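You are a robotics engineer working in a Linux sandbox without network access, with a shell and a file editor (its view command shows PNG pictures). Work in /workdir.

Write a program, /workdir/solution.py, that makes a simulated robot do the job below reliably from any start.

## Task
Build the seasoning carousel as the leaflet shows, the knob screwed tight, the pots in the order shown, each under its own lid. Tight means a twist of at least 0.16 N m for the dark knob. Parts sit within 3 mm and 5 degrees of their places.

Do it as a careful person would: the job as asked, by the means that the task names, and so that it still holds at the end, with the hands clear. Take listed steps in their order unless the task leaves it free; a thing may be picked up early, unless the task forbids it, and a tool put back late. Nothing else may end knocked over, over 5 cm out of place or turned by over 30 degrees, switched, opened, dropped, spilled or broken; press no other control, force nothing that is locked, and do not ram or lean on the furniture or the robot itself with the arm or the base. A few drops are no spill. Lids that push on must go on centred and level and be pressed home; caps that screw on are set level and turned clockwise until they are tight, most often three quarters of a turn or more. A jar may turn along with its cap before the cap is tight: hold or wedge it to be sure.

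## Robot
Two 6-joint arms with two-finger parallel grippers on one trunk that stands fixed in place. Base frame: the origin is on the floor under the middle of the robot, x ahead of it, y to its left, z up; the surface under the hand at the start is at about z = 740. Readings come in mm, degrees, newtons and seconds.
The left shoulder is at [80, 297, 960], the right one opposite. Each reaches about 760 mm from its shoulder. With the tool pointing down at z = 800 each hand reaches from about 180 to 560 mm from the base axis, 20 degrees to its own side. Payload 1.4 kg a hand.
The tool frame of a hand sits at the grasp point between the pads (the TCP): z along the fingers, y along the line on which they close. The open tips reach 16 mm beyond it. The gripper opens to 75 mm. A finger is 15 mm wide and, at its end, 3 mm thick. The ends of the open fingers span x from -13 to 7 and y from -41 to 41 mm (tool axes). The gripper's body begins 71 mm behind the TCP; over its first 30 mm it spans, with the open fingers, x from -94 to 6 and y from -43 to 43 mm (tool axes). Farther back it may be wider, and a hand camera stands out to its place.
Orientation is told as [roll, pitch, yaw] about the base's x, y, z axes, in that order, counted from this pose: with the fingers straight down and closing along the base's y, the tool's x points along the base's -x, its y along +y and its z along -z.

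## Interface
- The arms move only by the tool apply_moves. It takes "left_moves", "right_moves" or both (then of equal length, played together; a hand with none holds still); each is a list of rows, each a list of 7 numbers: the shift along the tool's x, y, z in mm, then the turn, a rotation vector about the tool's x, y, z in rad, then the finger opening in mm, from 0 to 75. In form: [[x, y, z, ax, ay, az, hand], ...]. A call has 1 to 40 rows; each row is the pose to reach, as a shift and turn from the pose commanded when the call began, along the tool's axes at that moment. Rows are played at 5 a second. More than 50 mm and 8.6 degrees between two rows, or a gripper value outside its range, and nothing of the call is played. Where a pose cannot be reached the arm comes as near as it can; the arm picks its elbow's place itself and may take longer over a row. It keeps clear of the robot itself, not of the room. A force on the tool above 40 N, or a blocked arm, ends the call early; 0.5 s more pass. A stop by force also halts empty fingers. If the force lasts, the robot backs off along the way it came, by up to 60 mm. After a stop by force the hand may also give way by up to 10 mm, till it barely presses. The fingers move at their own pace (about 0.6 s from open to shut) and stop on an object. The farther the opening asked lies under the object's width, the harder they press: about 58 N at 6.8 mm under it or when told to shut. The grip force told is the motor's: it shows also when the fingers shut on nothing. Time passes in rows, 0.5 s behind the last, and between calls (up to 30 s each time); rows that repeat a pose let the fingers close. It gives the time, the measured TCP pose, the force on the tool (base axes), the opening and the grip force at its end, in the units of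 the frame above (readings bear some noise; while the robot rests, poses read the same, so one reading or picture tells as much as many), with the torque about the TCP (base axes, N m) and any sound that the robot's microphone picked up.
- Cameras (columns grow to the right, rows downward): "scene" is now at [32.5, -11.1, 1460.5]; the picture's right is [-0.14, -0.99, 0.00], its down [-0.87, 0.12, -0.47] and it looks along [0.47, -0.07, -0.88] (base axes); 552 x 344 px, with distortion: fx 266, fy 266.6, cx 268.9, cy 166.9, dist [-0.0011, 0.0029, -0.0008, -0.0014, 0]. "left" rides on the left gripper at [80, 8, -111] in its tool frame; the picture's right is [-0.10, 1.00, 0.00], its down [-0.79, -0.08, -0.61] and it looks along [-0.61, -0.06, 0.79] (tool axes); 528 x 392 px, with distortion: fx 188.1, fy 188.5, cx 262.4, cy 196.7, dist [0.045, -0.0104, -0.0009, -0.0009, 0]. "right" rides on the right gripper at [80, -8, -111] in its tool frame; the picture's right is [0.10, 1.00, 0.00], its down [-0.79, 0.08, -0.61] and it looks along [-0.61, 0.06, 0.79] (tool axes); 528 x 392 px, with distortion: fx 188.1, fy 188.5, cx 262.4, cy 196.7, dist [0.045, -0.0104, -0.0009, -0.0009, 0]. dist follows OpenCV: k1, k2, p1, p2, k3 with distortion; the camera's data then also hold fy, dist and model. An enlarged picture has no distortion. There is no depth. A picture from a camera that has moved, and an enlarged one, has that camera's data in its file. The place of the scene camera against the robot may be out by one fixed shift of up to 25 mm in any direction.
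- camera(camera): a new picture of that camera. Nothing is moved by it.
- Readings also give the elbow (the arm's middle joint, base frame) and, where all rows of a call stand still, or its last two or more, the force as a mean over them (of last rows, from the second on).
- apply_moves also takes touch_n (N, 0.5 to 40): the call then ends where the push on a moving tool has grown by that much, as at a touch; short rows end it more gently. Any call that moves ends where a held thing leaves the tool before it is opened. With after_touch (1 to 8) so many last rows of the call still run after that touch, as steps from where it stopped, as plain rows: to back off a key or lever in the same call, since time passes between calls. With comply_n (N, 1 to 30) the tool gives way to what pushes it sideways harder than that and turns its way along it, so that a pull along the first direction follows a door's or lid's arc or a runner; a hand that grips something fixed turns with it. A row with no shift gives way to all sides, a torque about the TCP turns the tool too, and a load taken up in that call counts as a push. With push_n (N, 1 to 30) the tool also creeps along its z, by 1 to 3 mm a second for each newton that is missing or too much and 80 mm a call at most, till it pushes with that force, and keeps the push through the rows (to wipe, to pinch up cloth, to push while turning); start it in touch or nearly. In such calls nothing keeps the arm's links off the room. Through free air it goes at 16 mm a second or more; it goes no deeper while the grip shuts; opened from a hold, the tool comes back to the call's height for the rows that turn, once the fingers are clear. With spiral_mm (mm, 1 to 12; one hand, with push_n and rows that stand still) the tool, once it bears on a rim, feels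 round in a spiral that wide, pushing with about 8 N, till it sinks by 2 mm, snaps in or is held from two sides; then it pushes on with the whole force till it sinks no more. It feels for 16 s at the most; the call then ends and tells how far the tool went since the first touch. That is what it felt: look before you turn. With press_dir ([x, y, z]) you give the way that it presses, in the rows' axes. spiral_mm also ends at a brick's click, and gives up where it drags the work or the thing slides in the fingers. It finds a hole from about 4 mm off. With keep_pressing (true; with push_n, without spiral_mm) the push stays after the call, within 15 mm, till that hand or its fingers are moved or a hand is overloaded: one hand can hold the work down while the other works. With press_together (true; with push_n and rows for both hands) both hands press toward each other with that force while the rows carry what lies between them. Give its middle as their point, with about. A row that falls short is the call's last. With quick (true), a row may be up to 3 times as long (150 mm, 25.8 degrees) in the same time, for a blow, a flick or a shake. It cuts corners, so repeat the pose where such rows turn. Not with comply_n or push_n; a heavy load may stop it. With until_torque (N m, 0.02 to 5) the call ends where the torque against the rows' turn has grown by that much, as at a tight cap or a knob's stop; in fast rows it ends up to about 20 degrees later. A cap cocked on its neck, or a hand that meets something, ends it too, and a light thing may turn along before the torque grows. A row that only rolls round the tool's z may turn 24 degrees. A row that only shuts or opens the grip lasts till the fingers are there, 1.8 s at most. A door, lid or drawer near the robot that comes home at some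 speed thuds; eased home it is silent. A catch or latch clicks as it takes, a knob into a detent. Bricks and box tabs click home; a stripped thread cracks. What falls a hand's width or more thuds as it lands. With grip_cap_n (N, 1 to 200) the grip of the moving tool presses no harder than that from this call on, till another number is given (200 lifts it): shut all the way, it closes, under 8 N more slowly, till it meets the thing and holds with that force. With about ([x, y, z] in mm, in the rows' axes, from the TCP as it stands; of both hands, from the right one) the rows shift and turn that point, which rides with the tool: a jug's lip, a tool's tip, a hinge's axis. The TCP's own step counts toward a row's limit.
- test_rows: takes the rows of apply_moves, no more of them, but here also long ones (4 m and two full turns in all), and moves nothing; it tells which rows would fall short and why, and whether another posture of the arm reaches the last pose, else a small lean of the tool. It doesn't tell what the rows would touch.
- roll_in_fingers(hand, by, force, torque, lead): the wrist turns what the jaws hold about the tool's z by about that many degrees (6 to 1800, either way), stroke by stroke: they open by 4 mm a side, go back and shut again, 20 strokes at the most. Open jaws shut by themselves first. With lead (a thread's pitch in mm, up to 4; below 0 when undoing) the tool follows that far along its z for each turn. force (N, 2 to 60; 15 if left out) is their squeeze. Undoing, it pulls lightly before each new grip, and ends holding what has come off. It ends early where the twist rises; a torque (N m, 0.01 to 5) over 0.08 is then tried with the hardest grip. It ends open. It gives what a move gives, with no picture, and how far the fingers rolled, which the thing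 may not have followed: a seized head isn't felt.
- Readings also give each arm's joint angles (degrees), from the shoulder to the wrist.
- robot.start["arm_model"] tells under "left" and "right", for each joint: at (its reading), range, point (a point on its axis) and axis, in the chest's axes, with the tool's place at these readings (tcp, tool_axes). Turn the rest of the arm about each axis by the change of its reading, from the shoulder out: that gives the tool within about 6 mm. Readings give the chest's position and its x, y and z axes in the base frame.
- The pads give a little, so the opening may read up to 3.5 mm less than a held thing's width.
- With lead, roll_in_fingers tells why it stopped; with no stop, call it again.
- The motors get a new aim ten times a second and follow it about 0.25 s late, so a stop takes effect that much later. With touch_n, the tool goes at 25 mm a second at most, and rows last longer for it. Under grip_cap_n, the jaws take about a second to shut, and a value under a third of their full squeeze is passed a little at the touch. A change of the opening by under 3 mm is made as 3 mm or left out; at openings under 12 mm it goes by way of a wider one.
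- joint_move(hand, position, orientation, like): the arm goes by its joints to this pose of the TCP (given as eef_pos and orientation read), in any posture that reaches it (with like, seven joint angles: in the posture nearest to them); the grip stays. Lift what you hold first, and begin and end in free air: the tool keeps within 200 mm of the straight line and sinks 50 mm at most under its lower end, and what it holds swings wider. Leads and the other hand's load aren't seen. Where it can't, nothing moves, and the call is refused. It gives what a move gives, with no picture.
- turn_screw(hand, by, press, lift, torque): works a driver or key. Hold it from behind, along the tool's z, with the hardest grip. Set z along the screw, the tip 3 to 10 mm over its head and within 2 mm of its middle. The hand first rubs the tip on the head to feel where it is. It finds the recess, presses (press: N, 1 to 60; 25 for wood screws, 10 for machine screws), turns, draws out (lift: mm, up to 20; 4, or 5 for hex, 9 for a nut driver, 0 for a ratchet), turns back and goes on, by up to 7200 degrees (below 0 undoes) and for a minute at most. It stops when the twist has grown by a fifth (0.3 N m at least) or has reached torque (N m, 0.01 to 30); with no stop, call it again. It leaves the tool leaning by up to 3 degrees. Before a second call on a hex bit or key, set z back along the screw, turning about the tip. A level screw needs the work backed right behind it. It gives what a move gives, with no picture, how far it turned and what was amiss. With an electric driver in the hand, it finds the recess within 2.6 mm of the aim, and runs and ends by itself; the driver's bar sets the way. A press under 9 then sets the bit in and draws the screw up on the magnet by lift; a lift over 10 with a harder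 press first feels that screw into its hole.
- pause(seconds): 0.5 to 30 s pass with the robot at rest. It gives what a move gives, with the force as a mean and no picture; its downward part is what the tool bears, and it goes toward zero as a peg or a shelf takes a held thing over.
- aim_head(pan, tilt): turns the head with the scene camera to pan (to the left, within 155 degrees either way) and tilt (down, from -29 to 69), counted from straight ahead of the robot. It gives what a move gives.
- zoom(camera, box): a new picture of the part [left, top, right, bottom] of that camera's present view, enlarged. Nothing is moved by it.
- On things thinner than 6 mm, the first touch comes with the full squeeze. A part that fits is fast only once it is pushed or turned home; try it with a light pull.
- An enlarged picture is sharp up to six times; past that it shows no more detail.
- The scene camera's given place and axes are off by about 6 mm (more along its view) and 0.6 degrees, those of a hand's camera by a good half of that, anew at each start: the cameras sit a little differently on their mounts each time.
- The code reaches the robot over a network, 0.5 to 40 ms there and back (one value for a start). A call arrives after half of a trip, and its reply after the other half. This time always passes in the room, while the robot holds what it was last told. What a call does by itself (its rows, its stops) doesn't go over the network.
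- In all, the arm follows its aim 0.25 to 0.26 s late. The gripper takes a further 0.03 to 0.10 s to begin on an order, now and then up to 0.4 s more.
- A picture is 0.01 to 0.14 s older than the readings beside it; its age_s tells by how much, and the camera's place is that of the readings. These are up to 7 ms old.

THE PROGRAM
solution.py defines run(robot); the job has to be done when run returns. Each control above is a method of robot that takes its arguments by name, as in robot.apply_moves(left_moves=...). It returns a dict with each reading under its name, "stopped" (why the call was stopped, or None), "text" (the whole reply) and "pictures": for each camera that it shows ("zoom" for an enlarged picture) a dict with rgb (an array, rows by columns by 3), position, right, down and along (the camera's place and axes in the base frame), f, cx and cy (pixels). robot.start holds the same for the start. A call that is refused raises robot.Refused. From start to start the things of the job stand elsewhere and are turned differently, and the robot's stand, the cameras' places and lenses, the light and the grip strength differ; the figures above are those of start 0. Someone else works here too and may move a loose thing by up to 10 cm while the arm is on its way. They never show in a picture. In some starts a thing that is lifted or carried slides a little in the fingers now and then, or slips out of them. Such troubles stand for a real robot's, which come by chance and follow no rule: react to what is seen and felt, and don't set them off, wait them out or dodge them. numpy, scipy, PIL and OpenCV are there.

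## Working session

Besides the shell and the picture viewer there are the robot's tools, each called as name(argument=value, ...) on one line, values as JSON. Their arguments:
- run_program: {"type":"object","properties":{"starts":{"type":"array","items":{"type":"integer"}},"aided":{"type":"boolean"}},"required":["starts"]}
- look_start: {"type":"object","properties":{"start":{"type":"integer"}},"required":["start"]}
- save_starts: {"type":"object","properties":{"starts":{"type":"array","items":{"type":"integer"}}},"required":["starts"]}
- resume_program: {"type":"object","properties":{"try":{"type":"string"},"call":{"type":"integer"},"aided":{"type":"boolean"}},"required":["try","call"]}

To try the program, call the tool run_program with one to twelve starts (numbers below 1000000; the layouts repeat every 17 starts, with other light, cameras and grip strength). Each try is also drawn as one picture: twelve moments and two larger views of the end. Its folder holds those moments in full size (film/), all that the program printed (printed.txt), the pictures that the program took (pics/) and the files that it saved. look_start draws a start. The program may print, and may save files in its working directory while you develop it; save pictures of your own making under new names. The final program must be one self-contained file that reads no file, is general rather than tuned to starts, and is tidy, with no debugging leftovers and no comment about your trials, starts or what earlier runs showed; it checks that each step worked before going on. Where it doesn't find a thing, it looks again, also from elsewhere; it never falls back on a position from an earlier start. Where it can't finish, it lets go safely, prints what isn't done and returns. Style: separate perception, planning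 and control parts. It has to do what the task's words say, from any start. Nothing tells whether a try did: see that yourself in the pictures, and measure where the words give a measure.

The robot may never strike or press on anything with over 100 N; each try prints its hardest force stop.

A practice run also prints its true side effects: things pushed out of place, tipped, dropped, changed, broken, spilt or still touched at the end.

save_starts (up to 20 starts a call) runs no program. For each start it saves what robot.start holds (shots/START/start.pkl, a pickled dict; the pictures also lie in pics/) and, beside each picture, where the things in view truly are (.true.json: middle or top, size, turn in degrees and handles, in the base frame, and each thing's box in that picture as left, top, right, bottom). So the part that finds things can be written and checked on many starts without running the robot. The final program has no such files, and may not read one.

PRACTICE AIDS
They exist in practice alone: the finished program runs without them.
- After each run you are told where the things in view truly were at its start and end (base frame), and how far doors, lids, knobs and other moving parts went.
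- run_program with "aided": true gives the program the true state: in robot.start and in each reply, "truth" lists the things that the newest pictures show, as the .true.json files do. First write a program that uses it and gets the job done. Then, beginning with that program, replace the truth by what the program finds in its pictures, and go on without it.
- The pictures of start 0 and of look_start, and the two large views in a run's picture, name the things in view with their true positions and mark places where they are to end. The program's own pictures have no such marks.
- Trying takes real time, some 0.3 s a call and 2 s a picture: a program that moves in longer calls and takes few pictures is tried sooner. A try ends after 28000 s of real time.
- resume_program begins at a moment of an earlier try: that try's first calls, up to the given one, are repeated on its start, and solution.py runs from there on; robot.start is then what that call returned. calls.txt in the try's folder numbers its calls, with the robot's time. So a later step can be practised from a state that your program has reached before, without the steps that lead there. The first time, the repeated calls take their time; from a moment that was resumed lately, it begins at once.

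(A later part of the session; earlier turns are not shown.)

```bash
cd /workdir && cat src/e_plan.py
```

```text
# =====================================================================================
# Planning: which hand takes a part, how it holds it, and by which way it goes
# =====================================================================================

# width between the pads; height of the fingertips over the part's foot; height over its seat at which it
# enters; how far off its middle may be there; and its mass in kg
Handling = collections.namedtuple("Handling", "width tip entry tolerance mass")
HANDLING = {
    "bush": Handling(20.0, 33.0, 73.0, 1.0, 0.1),
    "cage": Handling(32.0, 9.5, 48.0, 0.8, 0.1),
    "ball": Handling(20.0, 2.0, 12.0, 1.5, 0.03),
    "platter": Handling(42.0, 12.0, 33.0, 0.8, 0.2),
    "knob": Handling(29.0, 12.0, 20.0, 0.8, 0.04),
    "pot": Handling(45.0, 22.0, 6.5, 0.9, 0.06),
    "lid": Handling(15.0, 14.0, 8.0, 0.8, 0.02),
}
PLATFORM = (182.0, 470.0, 853.0)  # the front, half width and top of the space that the robot's own body takes
PAD = 8.0
FINGER_ROOM = 9.0
AZIMUTHS = np.arange(-180, 180, 10) * DEG
LEANS = np.arange(-12, 63, 3) * DEG

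# A hand, the tool's axes with which it picks the part and those with which it sets it down, and where.
Move = collections.namedtuple("Move", "cost arm part pick put seat")


def grasp_poses(kind, position, axes):
    """Tool poses with given axes (any array of them) that pinch a part standing at a position."""
    sine, cosine = -axes[..., 2, 0], -axes[..., 2, 2]
    along = 1.5 * sine
    depth = 16 - (PAD - (7 - along) * np.abs(sine)) / cosine
    tools = np.tile(np.eye(4), axes.shape[:-2] + (1, 1))
    tools[..., :3, :3] = axes
    tools[..., :3, 3] = (position + UP * (HANDLING[kind].tip + PAD)
                         - axes[..., 0] * along[..., None] - axes[..., 2] * depth[..., None])
    return tools


def placing_pose(part, seat, axes):
    """The tool pose, with axes near the given ones, at which a held part stands level on a seat."""
    tool, shape = pose(axes=axes), part.shape
    if not shape.sphere:
        tool = turned(tool, np.cross((tool @ part.local)[:3, 2], UP), np.zeros(3))
    if part.kind == "platter":
        tool = turned(tool, UP * wrap(yaw_of(seat.pose) - yaw_of(tool @ part.local), shape.period), np.zeros(3))
    return shifted(tool, seat.position + UP * shape.sphere - apply(tool @ part.local, UP * shape.sphere))


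@functools.lru_cache(maxsize=None)
def hand_cloud(hand, opening, spacing):
    """Points all over the hand, along the tool's axes."""
    pieces = hand_pieces(hand, opening)
    points = np.vstack([np.linspace(a, b, int(np.linalg.norm(a - b) / spacing) + 2)
                        for piece in pieces for a, b in itertools.combinations(piece, 2)])
    return np.vstack(pieces + [points[np.unique(np.round(points / spacing), axis=0, return_index=True)[1]]])


def clearance(hand, opening, tools, things):
    """For each tool pose, the room round the hand as a share of the room that it should have."""
    cloud = hand_cloud(hand, opening, 9.0)
    wanted = np.clip(5 + 0.07 * (16 - cloud[:, 2]), 5, 12)
    points = cloud @ tools[:, :3, :3].transpose(0, 2, 1) + tools[:, None, :3, 3]
    points[..., 2] += 5 * (cloud[:, 2] > 0)
    which, index = np.nonzero(points[..., 2] < TABLE + 115)
    points = points[which, index]
    room = points[:, 2] - TABLE
    for body in things:
        place, reach = body.pose, max(body.shape.radius, body.shape.height) + 15
        near = np.flatnonzero((np.abs(points[:, 0] - place[0, 3]) < reach) & (np.abs(points[:, 1] - place[1, 3]) < reach))
        if len(near):
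            room[near] = np.minimum(room[near], body.shape.distance(apply(inverse(place), points[near])))
    result = np.ones(len(tools))
    np.minimum.at(result, which, room / wanted[index])
    return result


def platform_lift(arm, cloud, joints, margin):
    """How far the hand must rise, at each of some postures, to keep a margin from the robot's own platform."""
    tools = arm.kinematics.forward(joints)
    x, y, z = np.moveaxis(cloud @ tools[:, :3, :3].transpose(0, 2, 1) + tools[:, None, :3, 3], -1, 0)
    over = (x < PLATFORM[0] + margin) & (np.abs(y) < PLATFORM[1] + margin)
    return np.maximum((PLATFORM[2] + margin - z) * over, 0).max(axis=1, initial=0)


def pose_costs(arm, kind, tools, things, rise):
    """How awkward each tool pose is, with a straight rise above it; infinite where it can't be had."""
    joints, slack = arm.model.joints(tools)
    above = tools.copy()
    above[..., 2, 3] += rise
    slack = np.minimum(slack, arm.model.joints(above)[1] + 3 * DEG)
    able = slack > 3 * DEG
    opening, room = HANDLING[kind].width + 2 * FINGER_ROOM, np.zeros(able.shape)
    near = able & (tools[..., 0, 3] < PLATFORM[0] + 220)
    cramped = np.zeros(able.shape)
    for margin in (4, 10, 18):
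        cramped[near] += platform_lift(arm, hand_cloud(arm.hand, opening, 14.0), joints[near], margin) > 0
    able &= cramped < 3
    room[able] = clearance(arm.hand, opening, tools[able], things)
    lean = np.arcsin(-tools[..., 2, 0])
    costs = (4 * np.maximum(1 - slack / (25 * DEG), 0) ** 2 + 12 * (1 - room) ** 2 + cramped ** 2
             + ((lean - 15 * DEG) / (45 * DEG)) ** 2 + 0.3 * (joints[..., 5] / (90 * DEG)) ** 2)
    return np.where(able & (room > 0.15), costs, np.inf)


class Planner:
    """Chooses among hands, grasps and stops on the way, for the things as they stand now."""

    AXES = np.array([[leaning(azimuth, lean) for lean in LEANS] for azimuth in AZIMUTHS])
    RELAY = 3.0

    def __init__(self, arms, things):
        self.arms, self.things, self.tables = arms, things, {}

    def _costs(self, arm, part, spot):
        """The tool's axes and their costs, by azimuth and lean, for holding a part where it is or on a seat."""
        if (arm, spot) not in self.tables:
            axes, things, rise = self.AXES, self.things, 50.0
            if spot is not part:
                things = [body for body in things if body is not part] + [spot]
                rise += HANDLING[part.kind].entry * (spot.parent is not None)
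                if part.kind == "platter":
                    axes = rotation(UP * (yaw_of(spot.pose) - yaw_of(part.pose))) @ axes
            tools = grasp_poses(part.kind, spot.position + UP * release_height(part.kind, spot), axes)
            self.tables[arm, spot] = axes, pose_costs(arm, part.kind, tools, things, rise)
        return self.tables[arm, spot]

    def _direct(self, arm, part, start, seat):
        (pick_axes, pick), (put_axes, put) = self._costs(arm, part, start), self._costs(arm, part, seat)
        if part.shape.sphere:
            a, b = (np.unravel_index(costs.argmin(), costs.shape) for costs in (pick, put))
            return Move(pick[a] + put[b], arm, part, pick_axes[a], put_axes[b], seat)
        total = pick[:, None] + put[None]
        if part.kind == "platter" and seat.parent and start.parent is None:
            total[np.abs(wrap(AZIMUTHS[:, None] - AZIMUTHS, part.shape.period)) > DEG] = np.inf
        a, b, lean = np.unravel_index(total.argmin(), total.shape)
        return Move(total[a, b, lean], arm, part, pick_axes[a, lean], put_axes[b, lean], seat)

    def _best(self, part, start, seat):
        return min((self._direct(arm, part, start, seat) for arm in self.arms), key=lambda move: move.cost)

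    def free_spots(self, part, near, count):
        """Roomy places on the table for a part, near a point and apart from one another."""
        spots = np.stack(np.meshgrid(np.arange(230 + part.shape.radius, 700, 15), np.arange(-450, 451, 15), [TABLE]),
                         axis=-1).reshape(-1, 3)
        room = np.min([np.linalg.norm(spots[:, :2] - body.position[:2], axis=1) - body.shape.radius
                       for body in self.things if body is not part], axis=0) - part.shape.radius
        costs = np.where(room > 15, np.linalg.norm(spots - near, axis=1) + 3 * np.maximum(55 - room, 0), np.inf)
        chosen = []
        while len(chosen) < count and np.isfinite(costs.min()):
            spot = spots[costs.argmin()]
            chosen.append(Body(upright(spot, yaw_of(part.pose)), kind=part.kind))
            costs[np.linalg.norm(spots - spot, axis=1) < 60] = np.inf
        return chosen

    def next_move(self, parts, seats):
        """The best move that brings one of some like parts to one of some seats, or else nearer to it."""
        best = min((self._best(part, part, seat) for part in parts for seat in seats), key=lambda move: move.cost)
        if best.cost > self.RELAY:
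            part = min(parts, key=lambda body: min(self._costs(arm, body, body)[1].min() for arm in self.arms))
            for spot in self.free_spots(part, np.array([380.0, 0.0, TABLE]), 5):
                first = self._best(part, part, spot)
                cost = first.cost + min(self._best(part, spot, seat).cost for seat in seats) + self.RELAY
                if cost < best.cost:
                    best = first._replace(cost=cost)
        return best if np.isfinite(best.cost) else None


def release_height(kind, seat):
    """How far over its seat a part is let go: the fingers can't follow a ball into the cage."""
    return 11.5 if kind == "ball" and seat.parent is not None and seat.parent.kind == "cage" else 0.0


def route(arm, goal, things, side=15.0, over=18.0):
    """Tool poses from the hand's present one to a goal: up, across just clear of all things, and down."""
    start, hub = arm.tool.pose, arm.kinematics.points[0]
    shares = np.linspace(0, 1, int(np.linalg.norm(goal[:3, 3] - start[:3, 3]) / 12) + 10)
    places = start[:3, 3] + shares[:, None] * (goal[:3, 3] - start[:3, 3])
    rays = places[:, :2] - hub[:2]
    radii, bearings = np.linalg.norm(rays, axis=1), np.arctan2(rays[:, 1], rays[:, 0])
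    places[:, :2] = hub[:2] + unit(rays) * np.maximum(radii, np.interp(shares, (0, 1), np.minimum(radii[[0, -1]], 300)))[:, None]
    ends = [upright((0, 0, 0), -bearings[k]) @ pose(axes=end[:3, :3]) for k, end in ((0, start), (-1, goal))]
    tools = np.array([upright(place, bearing) @ blend(*ends, share) for place, bearing, share in zip(places, bearings, shares)])
    cloud = hand_cloud(arm.hand, 10 * np.ceil(max(arm.opening, arm.grip) / 10), 25.0)
    if arm.held:
        radius = arm.held.shape.radius
        disc = np.vstack([ring(r, int(r / 3) + 6) for r in np.arange(radius, 0, -18)])
        cloud = np.vstack([cloud, apply(arm.held.local, np.c_[disc, np.zeros(len(disc))])])
    points = (cloud @ tools[:, :3, :3].transpose(0, 2, 1) + tools[:, None, :3, 3]).reshape(-1, 3)
    ground = np.full(len(points), TABLE)
    for body in things:
        if body is not arm.held:
            ground = np.maximum(ground, body.summit(points, side))
    heights = places[:, 2] + np.maximum((ground + over - points[:, 2]).reshape(len(tools), -1).max(axis=1),
                                        platform_lift(arm, cloud, arm.model.joints(tools)[0], 15))
    along = np.r_[0, np.cumsum(np.linalg.norm(np.diff(places[:, :2], axis=0), axis=1) + 1.0)]
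    heights = (heights[None] - 1.2 * np.abs(along[:, None] - along)).max(axis=1)
    tools[:, 2, 3] = np.minimum(np.maximum.accumulate(heights), np.maximum.accumulate(heights[::-1])[::-1])
    return np.vstack([straight(start, tools[0]), tools, straight(tools[-1], goal)])


def straight(start, goal):
    count = int(np.linalg.norm(goal[:3, 3] - start[:3, 3]) / 8) + 2
    return np.array([blend(start, goal, share) for share in np.linspace(0, 1, count)])
```

```bash
cd /workdir && cat src/a_geometry.py
```

```text
"""Builds the seasoning carousel: bush, cage, balls, platter, knob, pots and lids.

The file has five parts: geometry, perception, planning, control and the job.
Lengths are in mm, angles in rad unless a name says otherwise; poses are 4x4 matrices.
"""
import collections
import functools
import itertools

import cv2
import numpy as np

# =====================================================================================
# Geometry: rigid motions and the shapes of the parts and of the hand
# =====================================================================================

DEG = np.pi / 180
UP = np.array([0.0, 0.0, 1.0])
TOOL_DOWN = np.diag([-1.0, 1.0, -1.0])
HANDS = ("left", "right")
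TABLE = 740.0


def rotation(vector):
    return cv2.Rodrigues(np.asarray(vector, float).reshape(3))[0]


def rotation_vector(matrix):
    skew = 0.5 * np.array([matrix[2, 1] - matrix[1, 2], matrix[0, 2] - matrix[2, 0],
                           matrix[1, 0] - matrix[0, 1]])
    sine, cosine = np.linalg.norm(skew), 0.5 * (np.trace(matrix) - 1)
    if cosine < -0.9:
        return cv2.Rodrigues(np.ascontiguousarray(matrix))[0].ravel()
    return skew * (np.arctan2(sine, cosine) / sine if sine > 1e-9 else 1.0)


def pose(position=(0, 0, 0), axes=None):
    result = np.eye(4)
    result[:3, 3] = position
    if axes is not None:
        u, _, vt = np.linalg.svd(axes)
        result[:3, :3] = u @ vt
    return result


def upright(position, yaw=0.0):
    return pose(position, rotation(UP * yaw))


def inverse(a):
    result = np.eye(4)
    result[:3, :3] = a[:3, :3].T
    result[:3, 3] = -a[:3, :3].T @ a[:3, 3]
    return result


def apply(a, points):
    return np.asarray(points, float) @ a[:3, :3].T + a[:3, 3]


def shifted(a, shift):
    """The pose moved by a shift along the room's axes."""
    result = a.copy()
    result[:3, 3] += shift
    return result


def turned(a, vector, pivot):
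    """The pose turned about a point by a rotation vector along the room's axes."""
    turn = rotation(vector)
    return pose(pivot + turn @ (a[:3, 3] - pivot), turn @ a[:3, :3])


def nudged(a, twist):
    """The pose changed by a small shift and turn along its own axes."""
    return a @ pose(twist[:3], rotation(twist[3:]))


def twist_between(a, b):
    step = inverse(a) @ b
    return np.r_[step[:3, 3], rotation_vector(step[:3, :3])]


def blend(a, b, share):
    return nudged(a, twist_between(a, b) * share)


def unit(vectors):
    return vectors / (np.linalg.norm(vectors, axis=-1, keepdims=True) + 1e-12)


def wrap(angle, period=2 * np.pi):
    return (angle + period / 2) % period - period / 2


def yaw_of(a):
    return np.arctan2(a[1, 0], a[0, 0])


def tilt_of(a):
    return np.arccos(np.clip(a[2, 2], -1, 1))


def read_pose(reply, hand):
    roll, pitch, yaw = np.radians(reply[f"{hand}_orientation"])
    return pose(reply[f"{hand}_eef_pos"],
                rotation([0, 0, yaw]) @ rotation([0, pitch, 0]) @ rotation([roll, 0, 0]) @ TOOL_DOWN)


def orientation_of(tool):
    m = tool[:3, :3] @ TOOL_DOWN
    return np.degrees([np.arctan2(m[2, 1], m[2, 2]), -np.arcsin(m[2, 0]), np.arctan2(m[1, 0], m[0, 0])]).tolist()


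def camera_pose(picture):
    return pose(picture["position"], np.c_[picture["right"], picture["down"], picture["along"]])


def ring(radius, count, first=0.0):
    angles = first + np.arange(count) * 2 * np.pi / count
    return radius * np.c_[np.cos(angles), np.sin(angles)]


def leaning(azimuth, lean):
    """Tool axes with level jaws and the fingers tipped from straight down toward an azimuth."""
    return rotation(UP * azimuth) @ rotation([0, -lean, 0]) @ TOOL_DOWN


class Shape:
    """A part, with its origin in the middle of its foot.

    tubes (x, y, inner radius, outer radius, bottom, top), a sphere or a slab (half length,
    half width, height) make up its volume. circles (x, y, radius, z), walls (x, y, radius,
    bottom, top) and lines (two ends) are the edges that show. It looks the same again after
    a turn by its period.
    """

    def __init__(self, tubes=(), circles=(), walls=(), lines=(), sphere=0.0, slab=None, period=None):
        def centred(rows, width):
            return np.array([(0,) * (width - len(row)) + tuple(row) for row in rows],
                            float).reshape(-1, width)
        self.tubes, self.circles, self.walls = centred(tubes, 6), centred(circles, 4), centred(walls, 5)
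        self.lines = np.array(lines, float).reshape(-1, 2, 3)
        self.sphere, self.slab, self.period = sphere, slab, period
        self.radius = max([sphere, *self.tubes[:, 3], *np.linalg.norm(self.lines[..., :2], axis=2).ravel()])
        self.height = max([2 * sphere, *self.tubes[:, 5], *self.lines[..., 2].ravel()])

    def hides(self, points, eye, slack=0.5):
        """Which points (in the part's frame) the part hides from an eye."""
        x, y, inner, outer, bottom, top = self.tubes.T[:, :, None]
        ray = eye - points
        rise = np.where(np.abs(ray[:, 2]) < 1e-6, 1e-6, ray[:, 2])
        a, b = (bottom + slack - points[:, 2]) / rise, (top - slack - points[:, 2]) / rise
        enter, leave = np.clip(np.minimum(a, b), 0, 1), np.clip(np.maximum(a, b), 0, 1)
        px, py, dx, dy = points[:, 0] - x, points[:, 1] - y, ray[:, 0], ray[:, 1]
        nearest = np.clip(-(px * dx + py * dy) / (dx * dx + dy * dy + 1e-9), enter, leave)
        least, first, last = (np.hypot(px + dx * t, py + dy * t) for t in (nearest, enter, leave))
        hit = (leave > enter) & (least < outer - slack) & (np.maximum(first, last) > inner + slack * (inner > 0))
        return hit.any(axis=0)

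    def outline(self, eye, step):
        """Points and directions of the edges that show from an eye, about a step apart."""
        points, directions = [], []
        if self.sphere:
            middle = UP * self.sphere
            distance = max(np.linalg.norm(eye - middle), 1.5 * self.sphere)
            toward = unit(eye - middle)
            side = unit(np.cross(toward, [0.3, 1.0, 0.1]))
            plane = np.array([side, np.cross(toward, side)])
            around = ring(1, int(np.clip(2 * np.pi * self.sphere / step, 14, 48)))
            sine = self.sphere / distance
            return (middle + self.sphere * (toward * sine + np.sqrt(1 - sine ** 2) * around @ plane),
                    around[:, ::-1] * [-1, 1] @ plane)
        for x, y, radius, z in self.circles:
            around = ring(1, int(np.clip(2 * np.pi * radius / step, 8, 72)))
            points.append(np.c_[around * radius + (x, y), np.full(len(around), z)])
            directions.append(np.c_[-around[:, 1], around[:, 0], np.zeros(len(around))])
        for x, y, radius, bottom, top in self.walls:
            distance = np.hypot(eye[0] - x, eye[1] - y)
            if distance < 1.1 * radius:
                continue
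            heights = np.linspace(bottom, top, int(np.clip((top - bottom) / step, 2, 20)) + 2)[1:-1]
            for side in (-1, 1):
                angle = np.arctan2(eye[1] - y, eye[0] - x) + side * np.arccos(radius / distance)
                foot = (x + radius * np.cos(angle), y + radius * np.sin(angle), 0)
                points.append(foot + heights[:, None] * UP)
                directions.append(np.tile(UP * side, (len(heights), 1)))
        for start, end in self.lines:
            count = int(np.clip(np.linalg.norm(end - start) / step, 1, 30))
            points.append(start + (np.arange(count)[:, None] + 0.5) / count * (end - start))
            directions.append(np.tile(unit(end - start), (count, 1)))
        points, directions = np.vstack(points), np.vstack(directions)
        shows = ~self.hides(points, eye)
        return points[shows], directions[shows]

    def distance(self, points):
        """How far points (in the part's frame) are outside the part; below zero inside it."""
        if self.sphere:
            return np.linalg.norm(points - UP * self.sphere, axis=-1) - self.sphere
        if self.slab:
            beyond = np.abs(points) - self.slab
            return np.linalg.norm(np.maximum(beyond, 0), axis=-1) + np.minimum(beyond.max(axis=-1), 0)
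        result = np.inf
        for x, y, inner, outer, bottom, top in self.tubes:
            radius = np.hypot(points[..., 0] - x, points[..., 1] - y)
            across = np.maximum(radius - outer, inner - radius) if inner > 15 else radius - outer
            along = np.maximum(points[..., 2] - top, bottom - points[..., 2])
            outside = np.hypot(np.maximum(across, 0), np.maximum(along, 0))
            result = np.minimum(result, outside + np.minimum(np.maximum(across, along), 0))
        return result

    def top(self, points, reach):
        """The part's greatest height within reach of each of some points on its foot plane."""
        result = np.full(len(points), -np.inf)
        if self.sphere:
            result[np.hypot(points[:, 0], points[:, 1]) < self.sphere + reach] = self.height
        if self.slab:
            result[(np.abs(points[:, :2]) < np.add(self.slab[:2], reach)).all(axis=1)] = self.slab[2]
        for x, y, inner, outer, _, top in self.tubes:
            radius = np.hypot(points[:, 0] - x, points[:, 1] - y)
            result = np.where((radius < outer + reach) & (radius >= inner - reach), np.maximum(result, top), result)
        return result


HOLES = ring(58.0, 8)
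POCKETS = ring(66.0, 4, np.pi / 4)
DIMPLES = np.array([(x, y) for x in (-23, 23) for y in (-63, -21, 21, 63)], float)
TRAY_CORNERS = np.array([(45, 85, 8), (-45, 85, 8), (-45, -85, 8), (45, -85, 8)], float)
SHAPES = {
    "tray": Shape(slab=tuple(TRAY_CORNERS[0]), lines=list(zip(TRAY_CORNERS, np.roll(TRAY_CORNERS, 1, axis=0))),
                  circles=[(x, y, 8.3, 8) for x, y in DIMPLES], period=np.pi),
    "base": Shape(tubes=[(0, 85, 0, 12), (79, 85, 0, 17), (0, 6, 0, 69), (0, 4, 0, 85)],
                  circles=[(85, 0), (84.3, 17), (79, 16.7), (50, 12), (66, 12)],
                  walls=[(85, 0, 16), (6, 14, 68)]),
    "bush": Shape(tubes=[(0, 16, 0, 5), (6.3, 10, 0, 52)],
                  circles=[(16, 0), (16, 5), (8.8, 53), (6.1, 53)], walls=[(10, 5, 51)]),
    "cage": Shape(tubes=[(0, 46, 0, 7), (0, 75, 0, 6), (70, 75, 0, 7), (10.35, 16, 0, 23)],
                  circles=[(75, 0), (75, 7), (16, 23), (10.2, 23)] + [(x, y, 10.4, 5.6) for x, y in HOLES],
                  walls=[(16, 7, 23)], period=np.pi / 4),
    "ball": Shape(tubes=[(0, 8.5, 3, 17)], sphere=10.0),
    "platter": Shape(tubes=[(0, 105, 0, 6), (102, 105, 0, 9), (10.4, 21, 0, 32)]
                     + [(x, y, 24.4, 27, 0, 12.3) for x, y in POCKETS],
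                     circles=[(104.3, 0.3), (105, 9), (102, 9), (21, 32), (10.2, 32), (20.8, 6)]
                     + [(x, y, r, z) for x, y in POCKETS for r, z in ((24.65, 10.8), (26.35, 12.4), (27.1, 6))],
                     walls=[(21, 6, 32)], period=np.pi / 2),
    "knob": Shape(tubes=[(0, 14.5, 0, 30), (0, 10, 0, 34)],
                  circles=[(14.5, 0), (14.5, 30), (9, 34)], walls=[(14.5, 0, 30)]),
    "pot": Shape(tubes=[(0, 22.4, 0, 4), (20.1, 22.4, 0, 42)],
                 circles=[(22.4, 0), (22.4, 42), (20.1, 42)], walls=[(22.4, 0, 42)]),
    "lid": Shape(tubes=[(0, 19.5, 0, 8), (0, 24, 7, 9), (0, 15, 7, 12), (0, 7.4, 0, 27.5)],
                 circles=[(24, 8.3), (6.3, 27.7)], walls=[(7.4, 14, 26)]),
}

CAMERA_SIDE = {"left": 8.0, "right": -8.0}
# One finger, as (x, distance from its pad, z) along the tool's axes: its corners, and the edges that its camera sees.
FINGER = np.array([(7, 0, 16), (7, 3, 16), (-7, 0, 16), (-7, 3, 16), (7, 8, -11), (-29, 0, -11), (-29, 7, -11),
                   (-50, 0, -32), (-50, 15, -32), (7, 25, -50), (7, 0, -62), (7, 27, -62), (-50, 0, -62),
                   (-50, 27, -62)], float)
FINGER_EDGES = np.array([[(6.8, 2.8, 15.7), (6.8, 7.6, -11.4)], [(6.8, 7.6, -11.4), (6.8, 17.4, -35)],
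                         [(6.8, 0.9, 15.7), (6.8, 1.6, 15.7)], [(6.8, 1.6, 15.7), (6.8, 2.4, 15.7)],
                         [(6.8, 0, 15.7), (-5.5, -0.1, 14.8)], [(-12, 0.1, 8.8), (-38, 1.3, -22.3)]])
FINGER_HEEL = np.array([(x, y, z) for x, z in ((-50, -32), (-94, -53), (-94, -62), (-50, -62))
                        for y in (0, 27)], float)


def box_corners(xs, ys, zs):
    return np.array(list(itertools.product(xs, ys, zs)), float)


def hand_pieces(hand, opening):
    """Convex pieces of the hand, each as its corners along the tool's axes; the camera comes last."""
    pieces = [piece * [1, side, 1] + [0, side * opening / 2, 0]
              for side in (-1, 1) for piece in (FINGER, FINGER_HEEL)]
    pieces.append(box_corners((-94, 6), (-46, 46), (-60, -85)))
    pieces.append(np.array([(x - 44, y, z) for x, y in ring(33, 8) for z in (-85, -170)]))
    side = CAMERA_SIDE[hand]
    pieces.append(box_corners((-15, 78), (side - 8, side + 8), (-114, -124)))
    pieces.append(np.array([(x, side + y, z) for x, z in ((87, -102), (103, -119), (89, -133), (73, -117))
                            for y in (-17, 17)], float))
    return pieces


def spins(axis, angles):
    """Rotation matrices about one axis, for an array of angles."""
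    cross = np.cross(np.eye(3), axis)
    angles = np.asarray(angles)[..., None, None]
    return np.eye(3) + np.sin(angles) * cross + (1 - np.cos(angles)) * (cross @ cross)


def angle_about(axis, start, end):
    """The angle about an axis that takes one direction to another."""
    return np.arctan2(np.cross(start, end) @ axis, (start * end).sum(axis=-1) - (start @ axis) * (end @ axis))


class Kinematics:
    """An arm with a yaw joint, three parallel pitch joints, a wrist yaw and a roll.

    Joint angles and poses may come in arrays of any shape.
    """

    def __init__(self, model, chest):
        self.used = [k for k, axis in enumerate(model["axis"]) if np.any(axis)]
        self.rest = np.radians(model["at"])[self.used]
        self.limits = np.radians(model["range"])[self.used]
        self.points = apply(chest, np.array(model["point"])[self.used])
        self.axes = unit(np.array(model["axis"])[self.used]) @ chest[:3, :3].T
        self.tool = chest @ pose(model["tcp"], np.transpose(model["tool_axes"]))
        self.wrist = self.points[5] + self.axes[5] * ((self.points[4] - self.points[5]) @ self.axes[5])
        self.upper_arm, self.forearm = np.diff(self.points[1:4], axis=0)
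        self.straight = self.rest[2] - angle_about(self.axes[1], self.upper_arm, self.forearm)

    def links(self, joints):
        """How each link has moved from its place at rest."""
        result, motion = [], np.eye(4)
        for k, (point, axis) in enumerate(zip(self.points, self.axes)):
            step = np.zeros(joints.shape[:-1] + (4, 4))
            step[..., :3, :3] = spins(axis, joints[..., k] - self.rest[k])
            step[..., :3, 3] = point - step[..., :3, :3] @ point
            step[..., 3, 3] = 1
            motion = motion @ step
            result.append(motion)
        return np.stack(result, axis=-3)

    def forward(self, joints):
        return self.links(joints)[..., 5, :, :] @ self.tool

    def skeleton(self, joints):
        """A point on each joint's axis, and these axes."""
        links = self.links(joints)
        turns = links[..., :3, :3]
        return (turns @ self.points[..., None])[..., 0] + links[..., :3, 3], (turns @ self.axes[..., None])[..., 0]

    def solve(self, tool):
        """Joint angles with the elbow up; for a pose out of reach the elbow comes out straight."""
        def moved(turn, vectors):
            return (turn @ vectors[..., None])[..., 0]
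        axes, hub = self.axes, self.points[0]
        motion = tool @ inverse(self.tool)
        wrist = motion[..., :3, :3] @ self.wrist + motion[..., :3, 3] - hub
        yaw = angle_about(axes[0], np.cross(axes[1], UP), wrist)
        back = spins(axes[0], -yaw)
        turn, wrist = back @ motion[..., :3, :3], moved(back, wrist) + hub
        side = np.sign(np.cross(axes[1], axes[5]) @ axes[4])
        pitch = angle_about(axes[1], axes[4], side * np.cross(axes[1], turn @ axes[5]))
        turn = spins(axes[1], -pitch) @ turn
        swing = angle_about(axes[4], axes[5], turn @ axes[5])
        roll = angle_about(axes[5], axes[4], spins(axes[4], -swing) @ turn @ axes[4])
        span = wrist - spins(axes[1], pitch) @ (self.wrist - self.points[3]) - self.points[1]
        a, b = np.linalg.norm(self.upper_arm), np.linalg.norm(self.forearm)
        bend = np.arccos(np.clip(((span * span).sum(axis=-1) - a * a - b * b) / (2 * a * b), -1, 1))
        elbow = self.straight + bend - self.rest[2]
        shoulder = angle_about(axes[1], self.upper_arm + spins(axes[1], elbow) @ self.forearm, span)
        return self.rest + np.stack([yaw, shoulder, elbow, wrap(pitch - shoulder - elbow), swing, roll], axis=-1)

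    def slack(self, joints):
        """How far the nearest joint is from its end, or the elbow from straight."""
        room = np.minimum(joints - self.limits[:, 0], self.limits[:, 1] - joints).min(axis=-1)
        return np.minimum(room, joints[..., 2] - self.straight)
```

```bash
cd /workdir && cat src/b_fit.py src/d_model.py
```

```text
# =====================================================================================
# Perception: pictures, edge fitting, finding the parts and reading the leaflet
# =====================================================================================

class Body:
    """Something with a pose, given against a parent or the room, and how loosely that is known."""

    def __init__(self, local, parent=None, name="", kind=None, colour=None):
        self.local, self.parent, self.name, self.kind, self.colour = local, parent, name, kind, colour
        self.shape = SHAPES.get(kind)

    @property
    def pose(self):
        return self.local if self.parent is None else self.parent.pose @ self.local

    @property
    def position(self):
        return self.pose[:3, 3]

    def lineage(self):
        return [self] + (self.parent.lineage() if self.parent else [])

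    def attach(self, parent):
        self.local = self.pose if parent is None else inverse(parent.pose) @ self.pose
        self.parent = parent

    def summit(self, points, reach):
        """The body's greatest height within reach of the plumb lines through some points."""
        place, shape = self.pose, self.shape
        if shape.sphere:
            place = pose(apply(place, UP * shape.sphere) - UP * shape.sphere)
        if tilt_of(place) < 15 * DEG:
            return place[2, 3] + shape.top(apply(inverse(upright(place[:3, 3], yaw_of(place))), points), reach)
        middle, size = apply(place, UP * shape.height / 2), np.hypot(shape.radius, shape.height / 2)
        return np.where(np.linalg.norm(points[:, :2] - middle[:2], axis=1) < size + reach, middle[2] + size, -np.inf)


class View:
    """A picture, the body of the camera that took it, and the pixels that the robot covers."""

    def __init__(self, picture, camera):
        self.camera = camera
        self.image = picture["rgb"].astype(np.float32)
        self.height, self.width = self.image.shape[:2]
        self.focal = np.array([picture["f"], picture.get("fy", picture["f"])], float)
        self.centre = np.array([picture["cx"], picture["cy"]], float)
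        self.distortion = picture.get("dist")
        self.covered = np.zeros((self.height, self.width), np.uint8)
        if "blank" in picture:
            self.covered = cv2.dilate(picture["blank"].astype(np.uint8), np.ones((9, 9), np.uint8))
        self._edges = None

    def project(self, points):
        """Pixels of points given along the camera's axes."""
        xy = points[..., :2] / np.maximum(points[..., 2:], 5.0)
        if self.distortion is not None:
            k1, k2, p1, p2 = self.distortion[:4]
            x, y = np.clip(xy[..., 0], -4, 4), np.clip(xy[..., 1], -4, 4)
            r2 = np.minimum(x * x + y * y, 4.0)
            gain = 1 + k1 * r2 + k2 * r2 * r2
            xy = np.stack([x * gain + 2 * p1 * x * y + p2 * (r2 + 2 * x * x),
                           y * gain + p1 * (r2 + 2 * y * y) + 2 * p2 * x * y], axis=-1)
        return xy * self.focal + self.centre

    def pixels(self, points):
        """Pixels of points given in the room."""
        return self.project(apply(inverse(self.camera.pose), points))

    def mm_per_pixel(self, point):
        return max(apply(inverse(self.camera.pose), point)[2], 20.0) / self.focal[0]

    def shows(self, pixels, margin=4):
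        inside = ((pixels >= margin) & (pixels < (self.width - 1 - margin, self.height - 1 - margin))).all(axis=-1)
        column, row = np.moveaxis(np.where(inside[..., None], pixels + 0.5, 0).astype(int), -1, 0)
        return inside & (self.covered[row, column] == 0)

    def cover(self, corners, margin):
        """Marks the pixels of a convex piece of the robot, grown by a margin in mm."""
        local = apply(inverse(self.camera.pose), corners)
        if local[:, 2].max() < 10:
            return
        hull = cv2.convexHull(np.clip(self.project(local), -4000, 4000).astype(np.int32))
        grow = margin * self.focal[0] / max(np.median(local[:, 2]), 60.0)
        cv2.fillConvexPoly(self.covered, hull, 1)
        cv2.polylines(self.covered, [hull], True, 1, int(2 * grow) + 3)

    def sample(self, image, pixels):
        flat = pixels.reshape(-1, pixels.shape[-2], 2).astype(np.float32)
        values = [cv2.remap(image, flat[k:k + 30000], None, cv2.INTER_LINEAR, borderMode=cv2.BORDER_REPLICATE)
                  for k in range(0, len(flat), 30000)]
        return np.concatenate(values).reshape(pixels.shape[:-1] + image.shape[2:])

    def match_edges(self, pixels, normals, reach):
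        """Offset along each normal to the likeliest edge within reach, and that edge's contrast."""
        across = np.arange(-reach - 2, reach + 3)[None, :, None] * normals[:, None, :]
        tangents = normals[:, ::-1] * [-1, 1]
        profile = np.mean([self.sample(self.image, (pixels + k * tangents)[:, None, :] + across)
                           for k in (-2, -1, 0, 1, 2)], axis=0)
        slope = np.linalg.norm(profile[:, 2:] - profile[:, :-2], axis=2)
        contrast = slope[:, 1:-1] / (profile[:, 2:-2].mean(axis=2) + 15)
        peak = (slope[:, 1:-1] >= slope[:, :-2]) & (slope[:, 1:-1] > slope[:, 2:])
        offsets = np.arange(-reach, reach + 1)
        best = (np.minimum(contrast, 0.5) * peak * np.exp(-(offsets / reach) ** 2)).argmax(axis=1)
        index = np.arange(len(pixels))
        before, at, after = (slope[index, best + k] for k in range(3))
        fine = np.clip(0.5 * (before - after) / (before - 2 * at + after - 1e-6), -0.5, 0.5)
        return offsets[best] + fine, contrast[index, best] * peak[index, best]

    def edge_field(self):
        """Per pixel: how edge-like it is, and its edge's normal as a doubled angle."""
        if self._edges is None:
            smooth = np.log(cv2.GaussianBlur(self.image, (0, 0), 1.1) + 12)
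            gx, gy = cv2.Sobel(smooth, -1, 1, 0) / 8, cv2.Sobel(smooth, -1, 0, 1) / 8
            xx, yy, xy = (gx * gx).sum(axis=2), (gy * gy).sum(axis=2), (gx * gy).sum(axis=2)
            power = xx + yy
            gain = 1 / (power + 0.035 ** 2)
            field = np.dstack([(xx - yy) * gain, 2 * xy * gain]) * (self.covered == 0)[..., None]
            self._edges = cv2.GaussianBlur(field.astype(np.float32), (0, 0), 0.8)
        return self._edges


def visible_outline(view, body, others, spacing=5.0):
    """Points and directions (in the room) of a body's edges that the view should show."""
    place, eye = body.pose, view.camera.position
    middle = apply(place, UP * body.shape.height / 2)
    scale = view.mm_per_pixel(middle)
    reach = 1.6 * max(body.shape.radius, body.shape.height) / scale
    pixel = view.pixels(middle)
    if (pixel < -reach).any() or (pixel > np.array([view.width, view.height]) + reach).any():
        return np.zeros((0, 3)), np.zeros((0, 3))
    points, directions = body.shape.outline(apply(inverse(place), eye), spacing * scale)
    points, directions = apply(place, points), directions @ place[:3, :3].T
    keep = view.shows(view.pixels(points)) & ((points - eye) @ view.camera.pose[:3, 2] > 20)
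    sight = unit(middle - eye)
    for other in others:
        if other is body or not keep.any():
            continue
        offset = other.position - eye
        along = offset @ sight
        room = body.shape.radius + other.shape.radius + body.shape.height / 2 + other.shape.height
        if along < np.linalg.norm(middle - eye) + room and np.linalg.norm(offset - along * sight) < room:
            back = inverse(other.pose)
            keep &= ~other.shape.hides(apply(back, points), apply(back, eye))
    return points[keep], directions[keep]


class Fit:
    """Adjusts the poses of loose bodies till the edges of shapes lie on those in the pictures.

    loose maps each adjustable body to the spread of its pose: six standard deviations
    along its own axes, or a covariance. A body carries its children along.
    """

    def __init__(self, views, bodies, loose, occluders=None, reaches=(6, 4, 3, 2, 2)):
        self.loose = list(loose)
        self.roots = [np.diag(s) if np.ndim(s) == 1 else np.linalg.cholesky(s + 1e-12 * np.eye(6))
                      for s in (np.asarray(loose[body], float) for body in self.loose)]
        self.start = [body.local.copy() for body in self.loose]
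        self.state = np.zeros(6 * len(self.loose))
        self.covariance = np.eye(len(self.state))
        self.support, self.samples = {}, {}
        for reach in reaches:
            self._step(views, bodies, bodies if occluders is None else occluders, reach)

    def _rows(self, view, body, occluders, reach):
        points, directions = visible_outline(view, body, occluders)
        if len(points) < 4:
            return None
        pixels = view.pixels(points)
        normals = unit(view.pixels(points + 0.1 * directions) - pixels)[:, ::-1] * [1, -1]
        offsets, contrast = view.match_edges(pixels, normals, reach)
        pull = np.stack([((view.pixels(points + 0.1 * axis) - pixels) * normals).sum(axis=1) / 0.1
                         for axis in np.eye(3)], axis=1)
        jacobian = np.zeros((len(points), len(self.state)))
        for k, mover in enumerate(self.loose):
            sign = (mover in body.lineage()) - (mover in view.camera.lineage())
            if sign:
                place = mover.pose
                twist = np.c_[pull @ place[:3, :3], np.cross(points - place[:3, 3], pull) @ place[:3, :3]]
                jacobian[:, 6 * k:6 * k + 6] = sign * twist @ self.roots[k]
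        noise = np.hypot(0.9, 0.4 * np.linalg.norm(pull, axis=1))
        return jacobian, offsets, np.clip((contrast - 0.05) / 0.12, 0, 1), noise

    def _step(self, views, bodies, occluders, reach):
        found = [(body, rows) for view in views for body in bodies
                 for rows in [self._rows(view, body, occluders, reach)] if rows]
        self.support, self.samples = {}, {}
        if not found:
            return
        jacobian, offsets, trust, noise = (np.concatenate(column) for column in zip(*(rows for _, rows in found)))
        change, weights = np.zeros(len(self.state)), trust / noise ** 2
        for _ in range(4):
            information = jacobian.T @ (jacobian * weights[:, None]) + np.eye(len(self.state))
            change = np.linalg.solve(information, jacobian.T @ (weights * offsets) - self.state)
            misfit = offsets - jacobian @ change
            weights = trust / noise ** 2 / (1 + (misfit / (0.25 * reach + 0.3 * noise)) ** 2) ** 2
        self.state += change
        self.covariance = np.linalg.inv(information)
        for k, body in enumerate(self.loose):
            body.local = nudged(self.start[k], self.roots[k] @ self.state[6 * k:6 * k + 6])
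        agrees = (np.abs(misfit) < noise) * trust
        at = 0
        for body, rows in found:
            count = len(rows[1])
            self.samples[body] = self.samples.get(body, 0) + count
            self.support[body] = self.support.get(body, 0) + agrees[at:at + count].sum()
            at += count

    def agreement(self, *bodies):
        """The share of the bodies' edge points (all, if none is named) that lie on edges."""
        bodies = bodies or list(self.samples)
        total = sum(self.samples.get(body, 0) for body in bodies)
        return sum(self.support.get(body, 0) for body in bodies) / max(total, 12)

    def spread(self, body):
        """The covariance of a loose body's pose along its own axes."""
        k = self.loose.index(body)
        return self.roots[k] @ self.covariance[6 * k:6 * k + 6, 6 * k:6 * k + 6] @ self.roots[k].T

    def undo(self):
        for body, start in zip(self.loose, self.start):
            body.local = start


def edge_scores(view, points, directions, motions):
    """How well edge points fit the picture after each of some rigid motions (n x 4 x 4, in the room)."""
    seen = inverse(view.camera.pose) @ motions
    moved = np.einsum("nij,kj->nki", seen[:, :3, :3], points) + seen[:, None, :3, 3]
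    pixels = view.project(moved)
    tangents = unit(view.project(moved + 0.1 * np.einsum("nij,kj->nki", seen[:, :3, :3], directions)) - pixels)
    field = view.sample(view.edge_field(), pixels)
    tx, ty = tangents[..., 0], tangents[..., 1]
    along = field[..., 0] * (ty * ty - tx * tx) - field[..., 1] * 2 * tx * ty
    shows = view.shows(pixels, 1)
    return (np.maximum(along, -0.1) * shows).sum(axis=1) / np.maximum(shows.sum(axis=1), 0.6 * len(points))


class ArmModel:
    """Where a hand truly is for given joint readings, learnt from what its camera sees.

    A Kalman filter over the joints' offsets, gains and sag under weight, the place of the
    arm's foot, a fixed error of the tool, and a last bit that holds near one posture only.
    """

    OFFSET, GAIN, SAG, FOOT, TOOL, NEAR = (slice(k, k + 6) for k in range(0, 36, 6))
    SPREAD = np.r_[[3 * DEG] * 6, [0.01] * 6, np.array([0, 0.2, 0.2, 0.5, 0.5, 0.5]) * DEG,
                   [12.0] * 3, [1 * DEG] * 3, [1.0] * 3, [0.4 * DEG] * 3, [0.8] * 3, [0.12 * DEG] * 3]
    MIDDLE = np.radians([15, 30, 85, 45, 90, 0])
    YAW_PLAY = 0.15 * DEG

    def __init__(self, kinematics):
        self.kinematics = kinematics
        self.state, self.covariance = np.zeros(36), np.diag(self.SPREAD ** 2)
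        self.last, self.load, self.looks = self.MIDDLE, 0.0, 0

    def torques(self, joints, own=1.0):
        """The weight's torque about each joint in N m, from the load and rough masses of the arm's own links."""
        points, axes = self.kinematics.skeleton(joints)
        tool = self.kinematics.forward(joints)
        shoulder, elbow, pitch, swing = (points[..., k, :] for k in (1, 2, 3, 4))
        torques = np.zeros(joints.shape)
        for centre, mass, joint in (((shoulder + elbow) / 2, 1.4 * own, 1), ((elbow + pitch) / 2, own, 2),
                                    (pitch, 0.45 * own, 2), (swing, 0.4 * own, 3),
                                    (tool[..., :3, :] @ (-44, 0, -90, 1), 0.7 * own, 5), (tool[..., :3, 3], self.load, 5)):
            about = (axes * np.cross(centre[..., None, :] - points, -UP)).sum(axis=-1)
            torques[..., :joint + 1] += mass * 9.81e-3 * about[..., :joint + 1]
        return torques

    def _bend(self, joints):
        state = self.state
        return state[self.OFFSET] + state[self.GAIN] * (joints - self.MIDDLE) + state[self.SAG] * self.torques(joints)

    def _ends(self):
        hub = pose(self.kinematics.points[0])
        return (nudged(hub, self.state[self.FOOT]) @ inverse(hub),
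                nudged(np.eye(4), self.state[self.TOOL] + self.state[self.NEAR]))

    def tool(self, joints):
        foot, tip = self._ends()
        return foot @ self.kinematics.forward(joints + self._bend(joints)) @ tip

    def skeleton(self, joints):
        return apply(self._ends()[0], self.kinematics.skeleton(joints + self._bend(joints))[0])

    def joints(self, tool):
        """The readings at which the hand truly has a pose, and how far they are from any end of travel."""
        foot, tip = self._ends()
        true = self.kinematics.solve(inverse(foot) @ tool @ inverse(tip))
        joints = true - self._bend(true - self._bend(true - self.state[self.OFFSET]))
        return joints, np.minimum(self.kinematics.slack(joints), true[..., 2] - self.kinematics.straight)

    def _sensitivity(self, joints):
        """How the tool moves, along its own axes, with each of the filter's values."""
        true = joints + self._bend(joints)
        points, axes = self.kinematics.skeleton(true)
        tool = self.kinematics.forward(true)
        own = np.kron(np.eye(2), tool[:3, :3].T)
        by_joint = own @ np.vstack([np.cross(axes, tool[:3, 3] - points).T, axes.T])
        by_foot = own @ np.block([[np.eye(3), np.cross(np.eye(3), tool[:3, 3] - points[0]).T],
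                                  [np.zeros((3, 3)), np.eye(3)]])
        return np.hstack([by_joint, by_joint * (joints - self.MIDDLE), by_joint * self.torques(joints), by_foot,
                          np.eye(6), np.eye(6)])

    def _fade(self, joints):
        """The filter after a move from the last look's posture, which leaves less of what held there."""
        keep = np.ones(36)
        keep[self.NEAR] = 0.9 * np.exp(-np.linalg.norm(joints - self.last) / 0.4)
        covariance = self.covariance * np.outer(keep, keep) + np.diag((1 - keep ** 2) * self.SPREAD ** 2)
        if abs(joints[0] - self.last[0]) > 0.05 * DEG:
            play = self._sensitivity(joints)[:, 0] * self.YAW_PLAY
            covariance[self.NEAR, self.NEAR] += np.outer(play, play)
        return self.state * keep, covariance

    def spread(self, joints):
        """The covariance of the tool's pose at a posture."""
        sensitivity = self._sensitivity(joints)
        return sensitivity @ self._fade(joints)[1] @ sensitivity.T

    def arrive(self, joints):
        self.state, self.covariance = self._fade(joints)
        self.last = joints

    def learn(self, joints, tool, spread):
        """Takes over the tool's pose and its covariance, as fitted with this model's own as the prior."""
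        sensitivity = self._sensitivity(joints)
        before = sensitivity @ self.covariance @ sensitivity.T
        gain = self.covariance @ sensitivity.T @ np.linalg.inv(before)
        for _ in range(3):
            self.state = self.state + gain @ twist_between(self.tool(joints), tool)
        self.covariance = self.covariance - gain @ (before - spread) @ gain.T
        self.looks += 1


def calibrate_mount(view, tool, opening):
    """Sets a hand camera's place against its own fingers; tells whether their edges were found."""
    fingers = [Body(pose((0, side * opening / 2, 0)), tool) for side in (-1, 1)]
    for side, finger in zip((-1, 1), fingers):
        finger.shape = Shape(lines=FINGER_EDGES * [1, side, 1])
    points, directions = (np.vstack(part) for part in zip(*(visible_outline(view, f, []) for f in fingers)))
    eye, across = view.camera.pose, np.arange(-9, 9.1, 0.75)
    shifts = np.array(list(itertools.product(across, across, np.arange(-15, 15.1, 3))))
    motions = np.tile(np.eye(4), (len(shifts), 1, 1))
    motions[:, :3, 3] = -shifts @ eye[:3, :3].T
    before = view.camera.local
    view.camera.local = before @ pose(shifts[edge_scores(view, points, directions, motions).argmax()])
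    found = Fit([view], fingers, {view.camera: [4, 4, 6] + [0.2 * DEG] * 3}, []).agreement() > 0.65
    if not found:
        view.camera.local = before
    return found


def search_turn(view, bodies, span):
    """The turn about the camera, by up to a span, that best lays the bodies' edges on the picture's."""
    points, directions = (np.vstack(part) for part in zip(*(visible_outline(view, body, [], 8.0) for body in bodies)))
    if len(points) < 30:
        return np.eye(4)
    some = np.linspace(0, len(points) - 1, 200).astype(int)
    eye, best = view.camera.pose, np.zeros(3)
    for reach, steps in ((span, np.array([0.8, 0.8, 2.0]) * DEG), (1.2 * DEG, np.array([0.3, 0.3, 0.6]) * DEG)):
        turns = best + np.array(list(itertools.product(*(np.arange(-reach, reach + 1e-6, step) for step in steps))))
        motions = np.array([eye @ pose(axes=rotation(turn)) @ inverse(eye) for turn in turns])
        k = edge_scores(view, points[some], directions[some], motions).argmax()
        best = turns[k]
    return inverse(motions[k])
```

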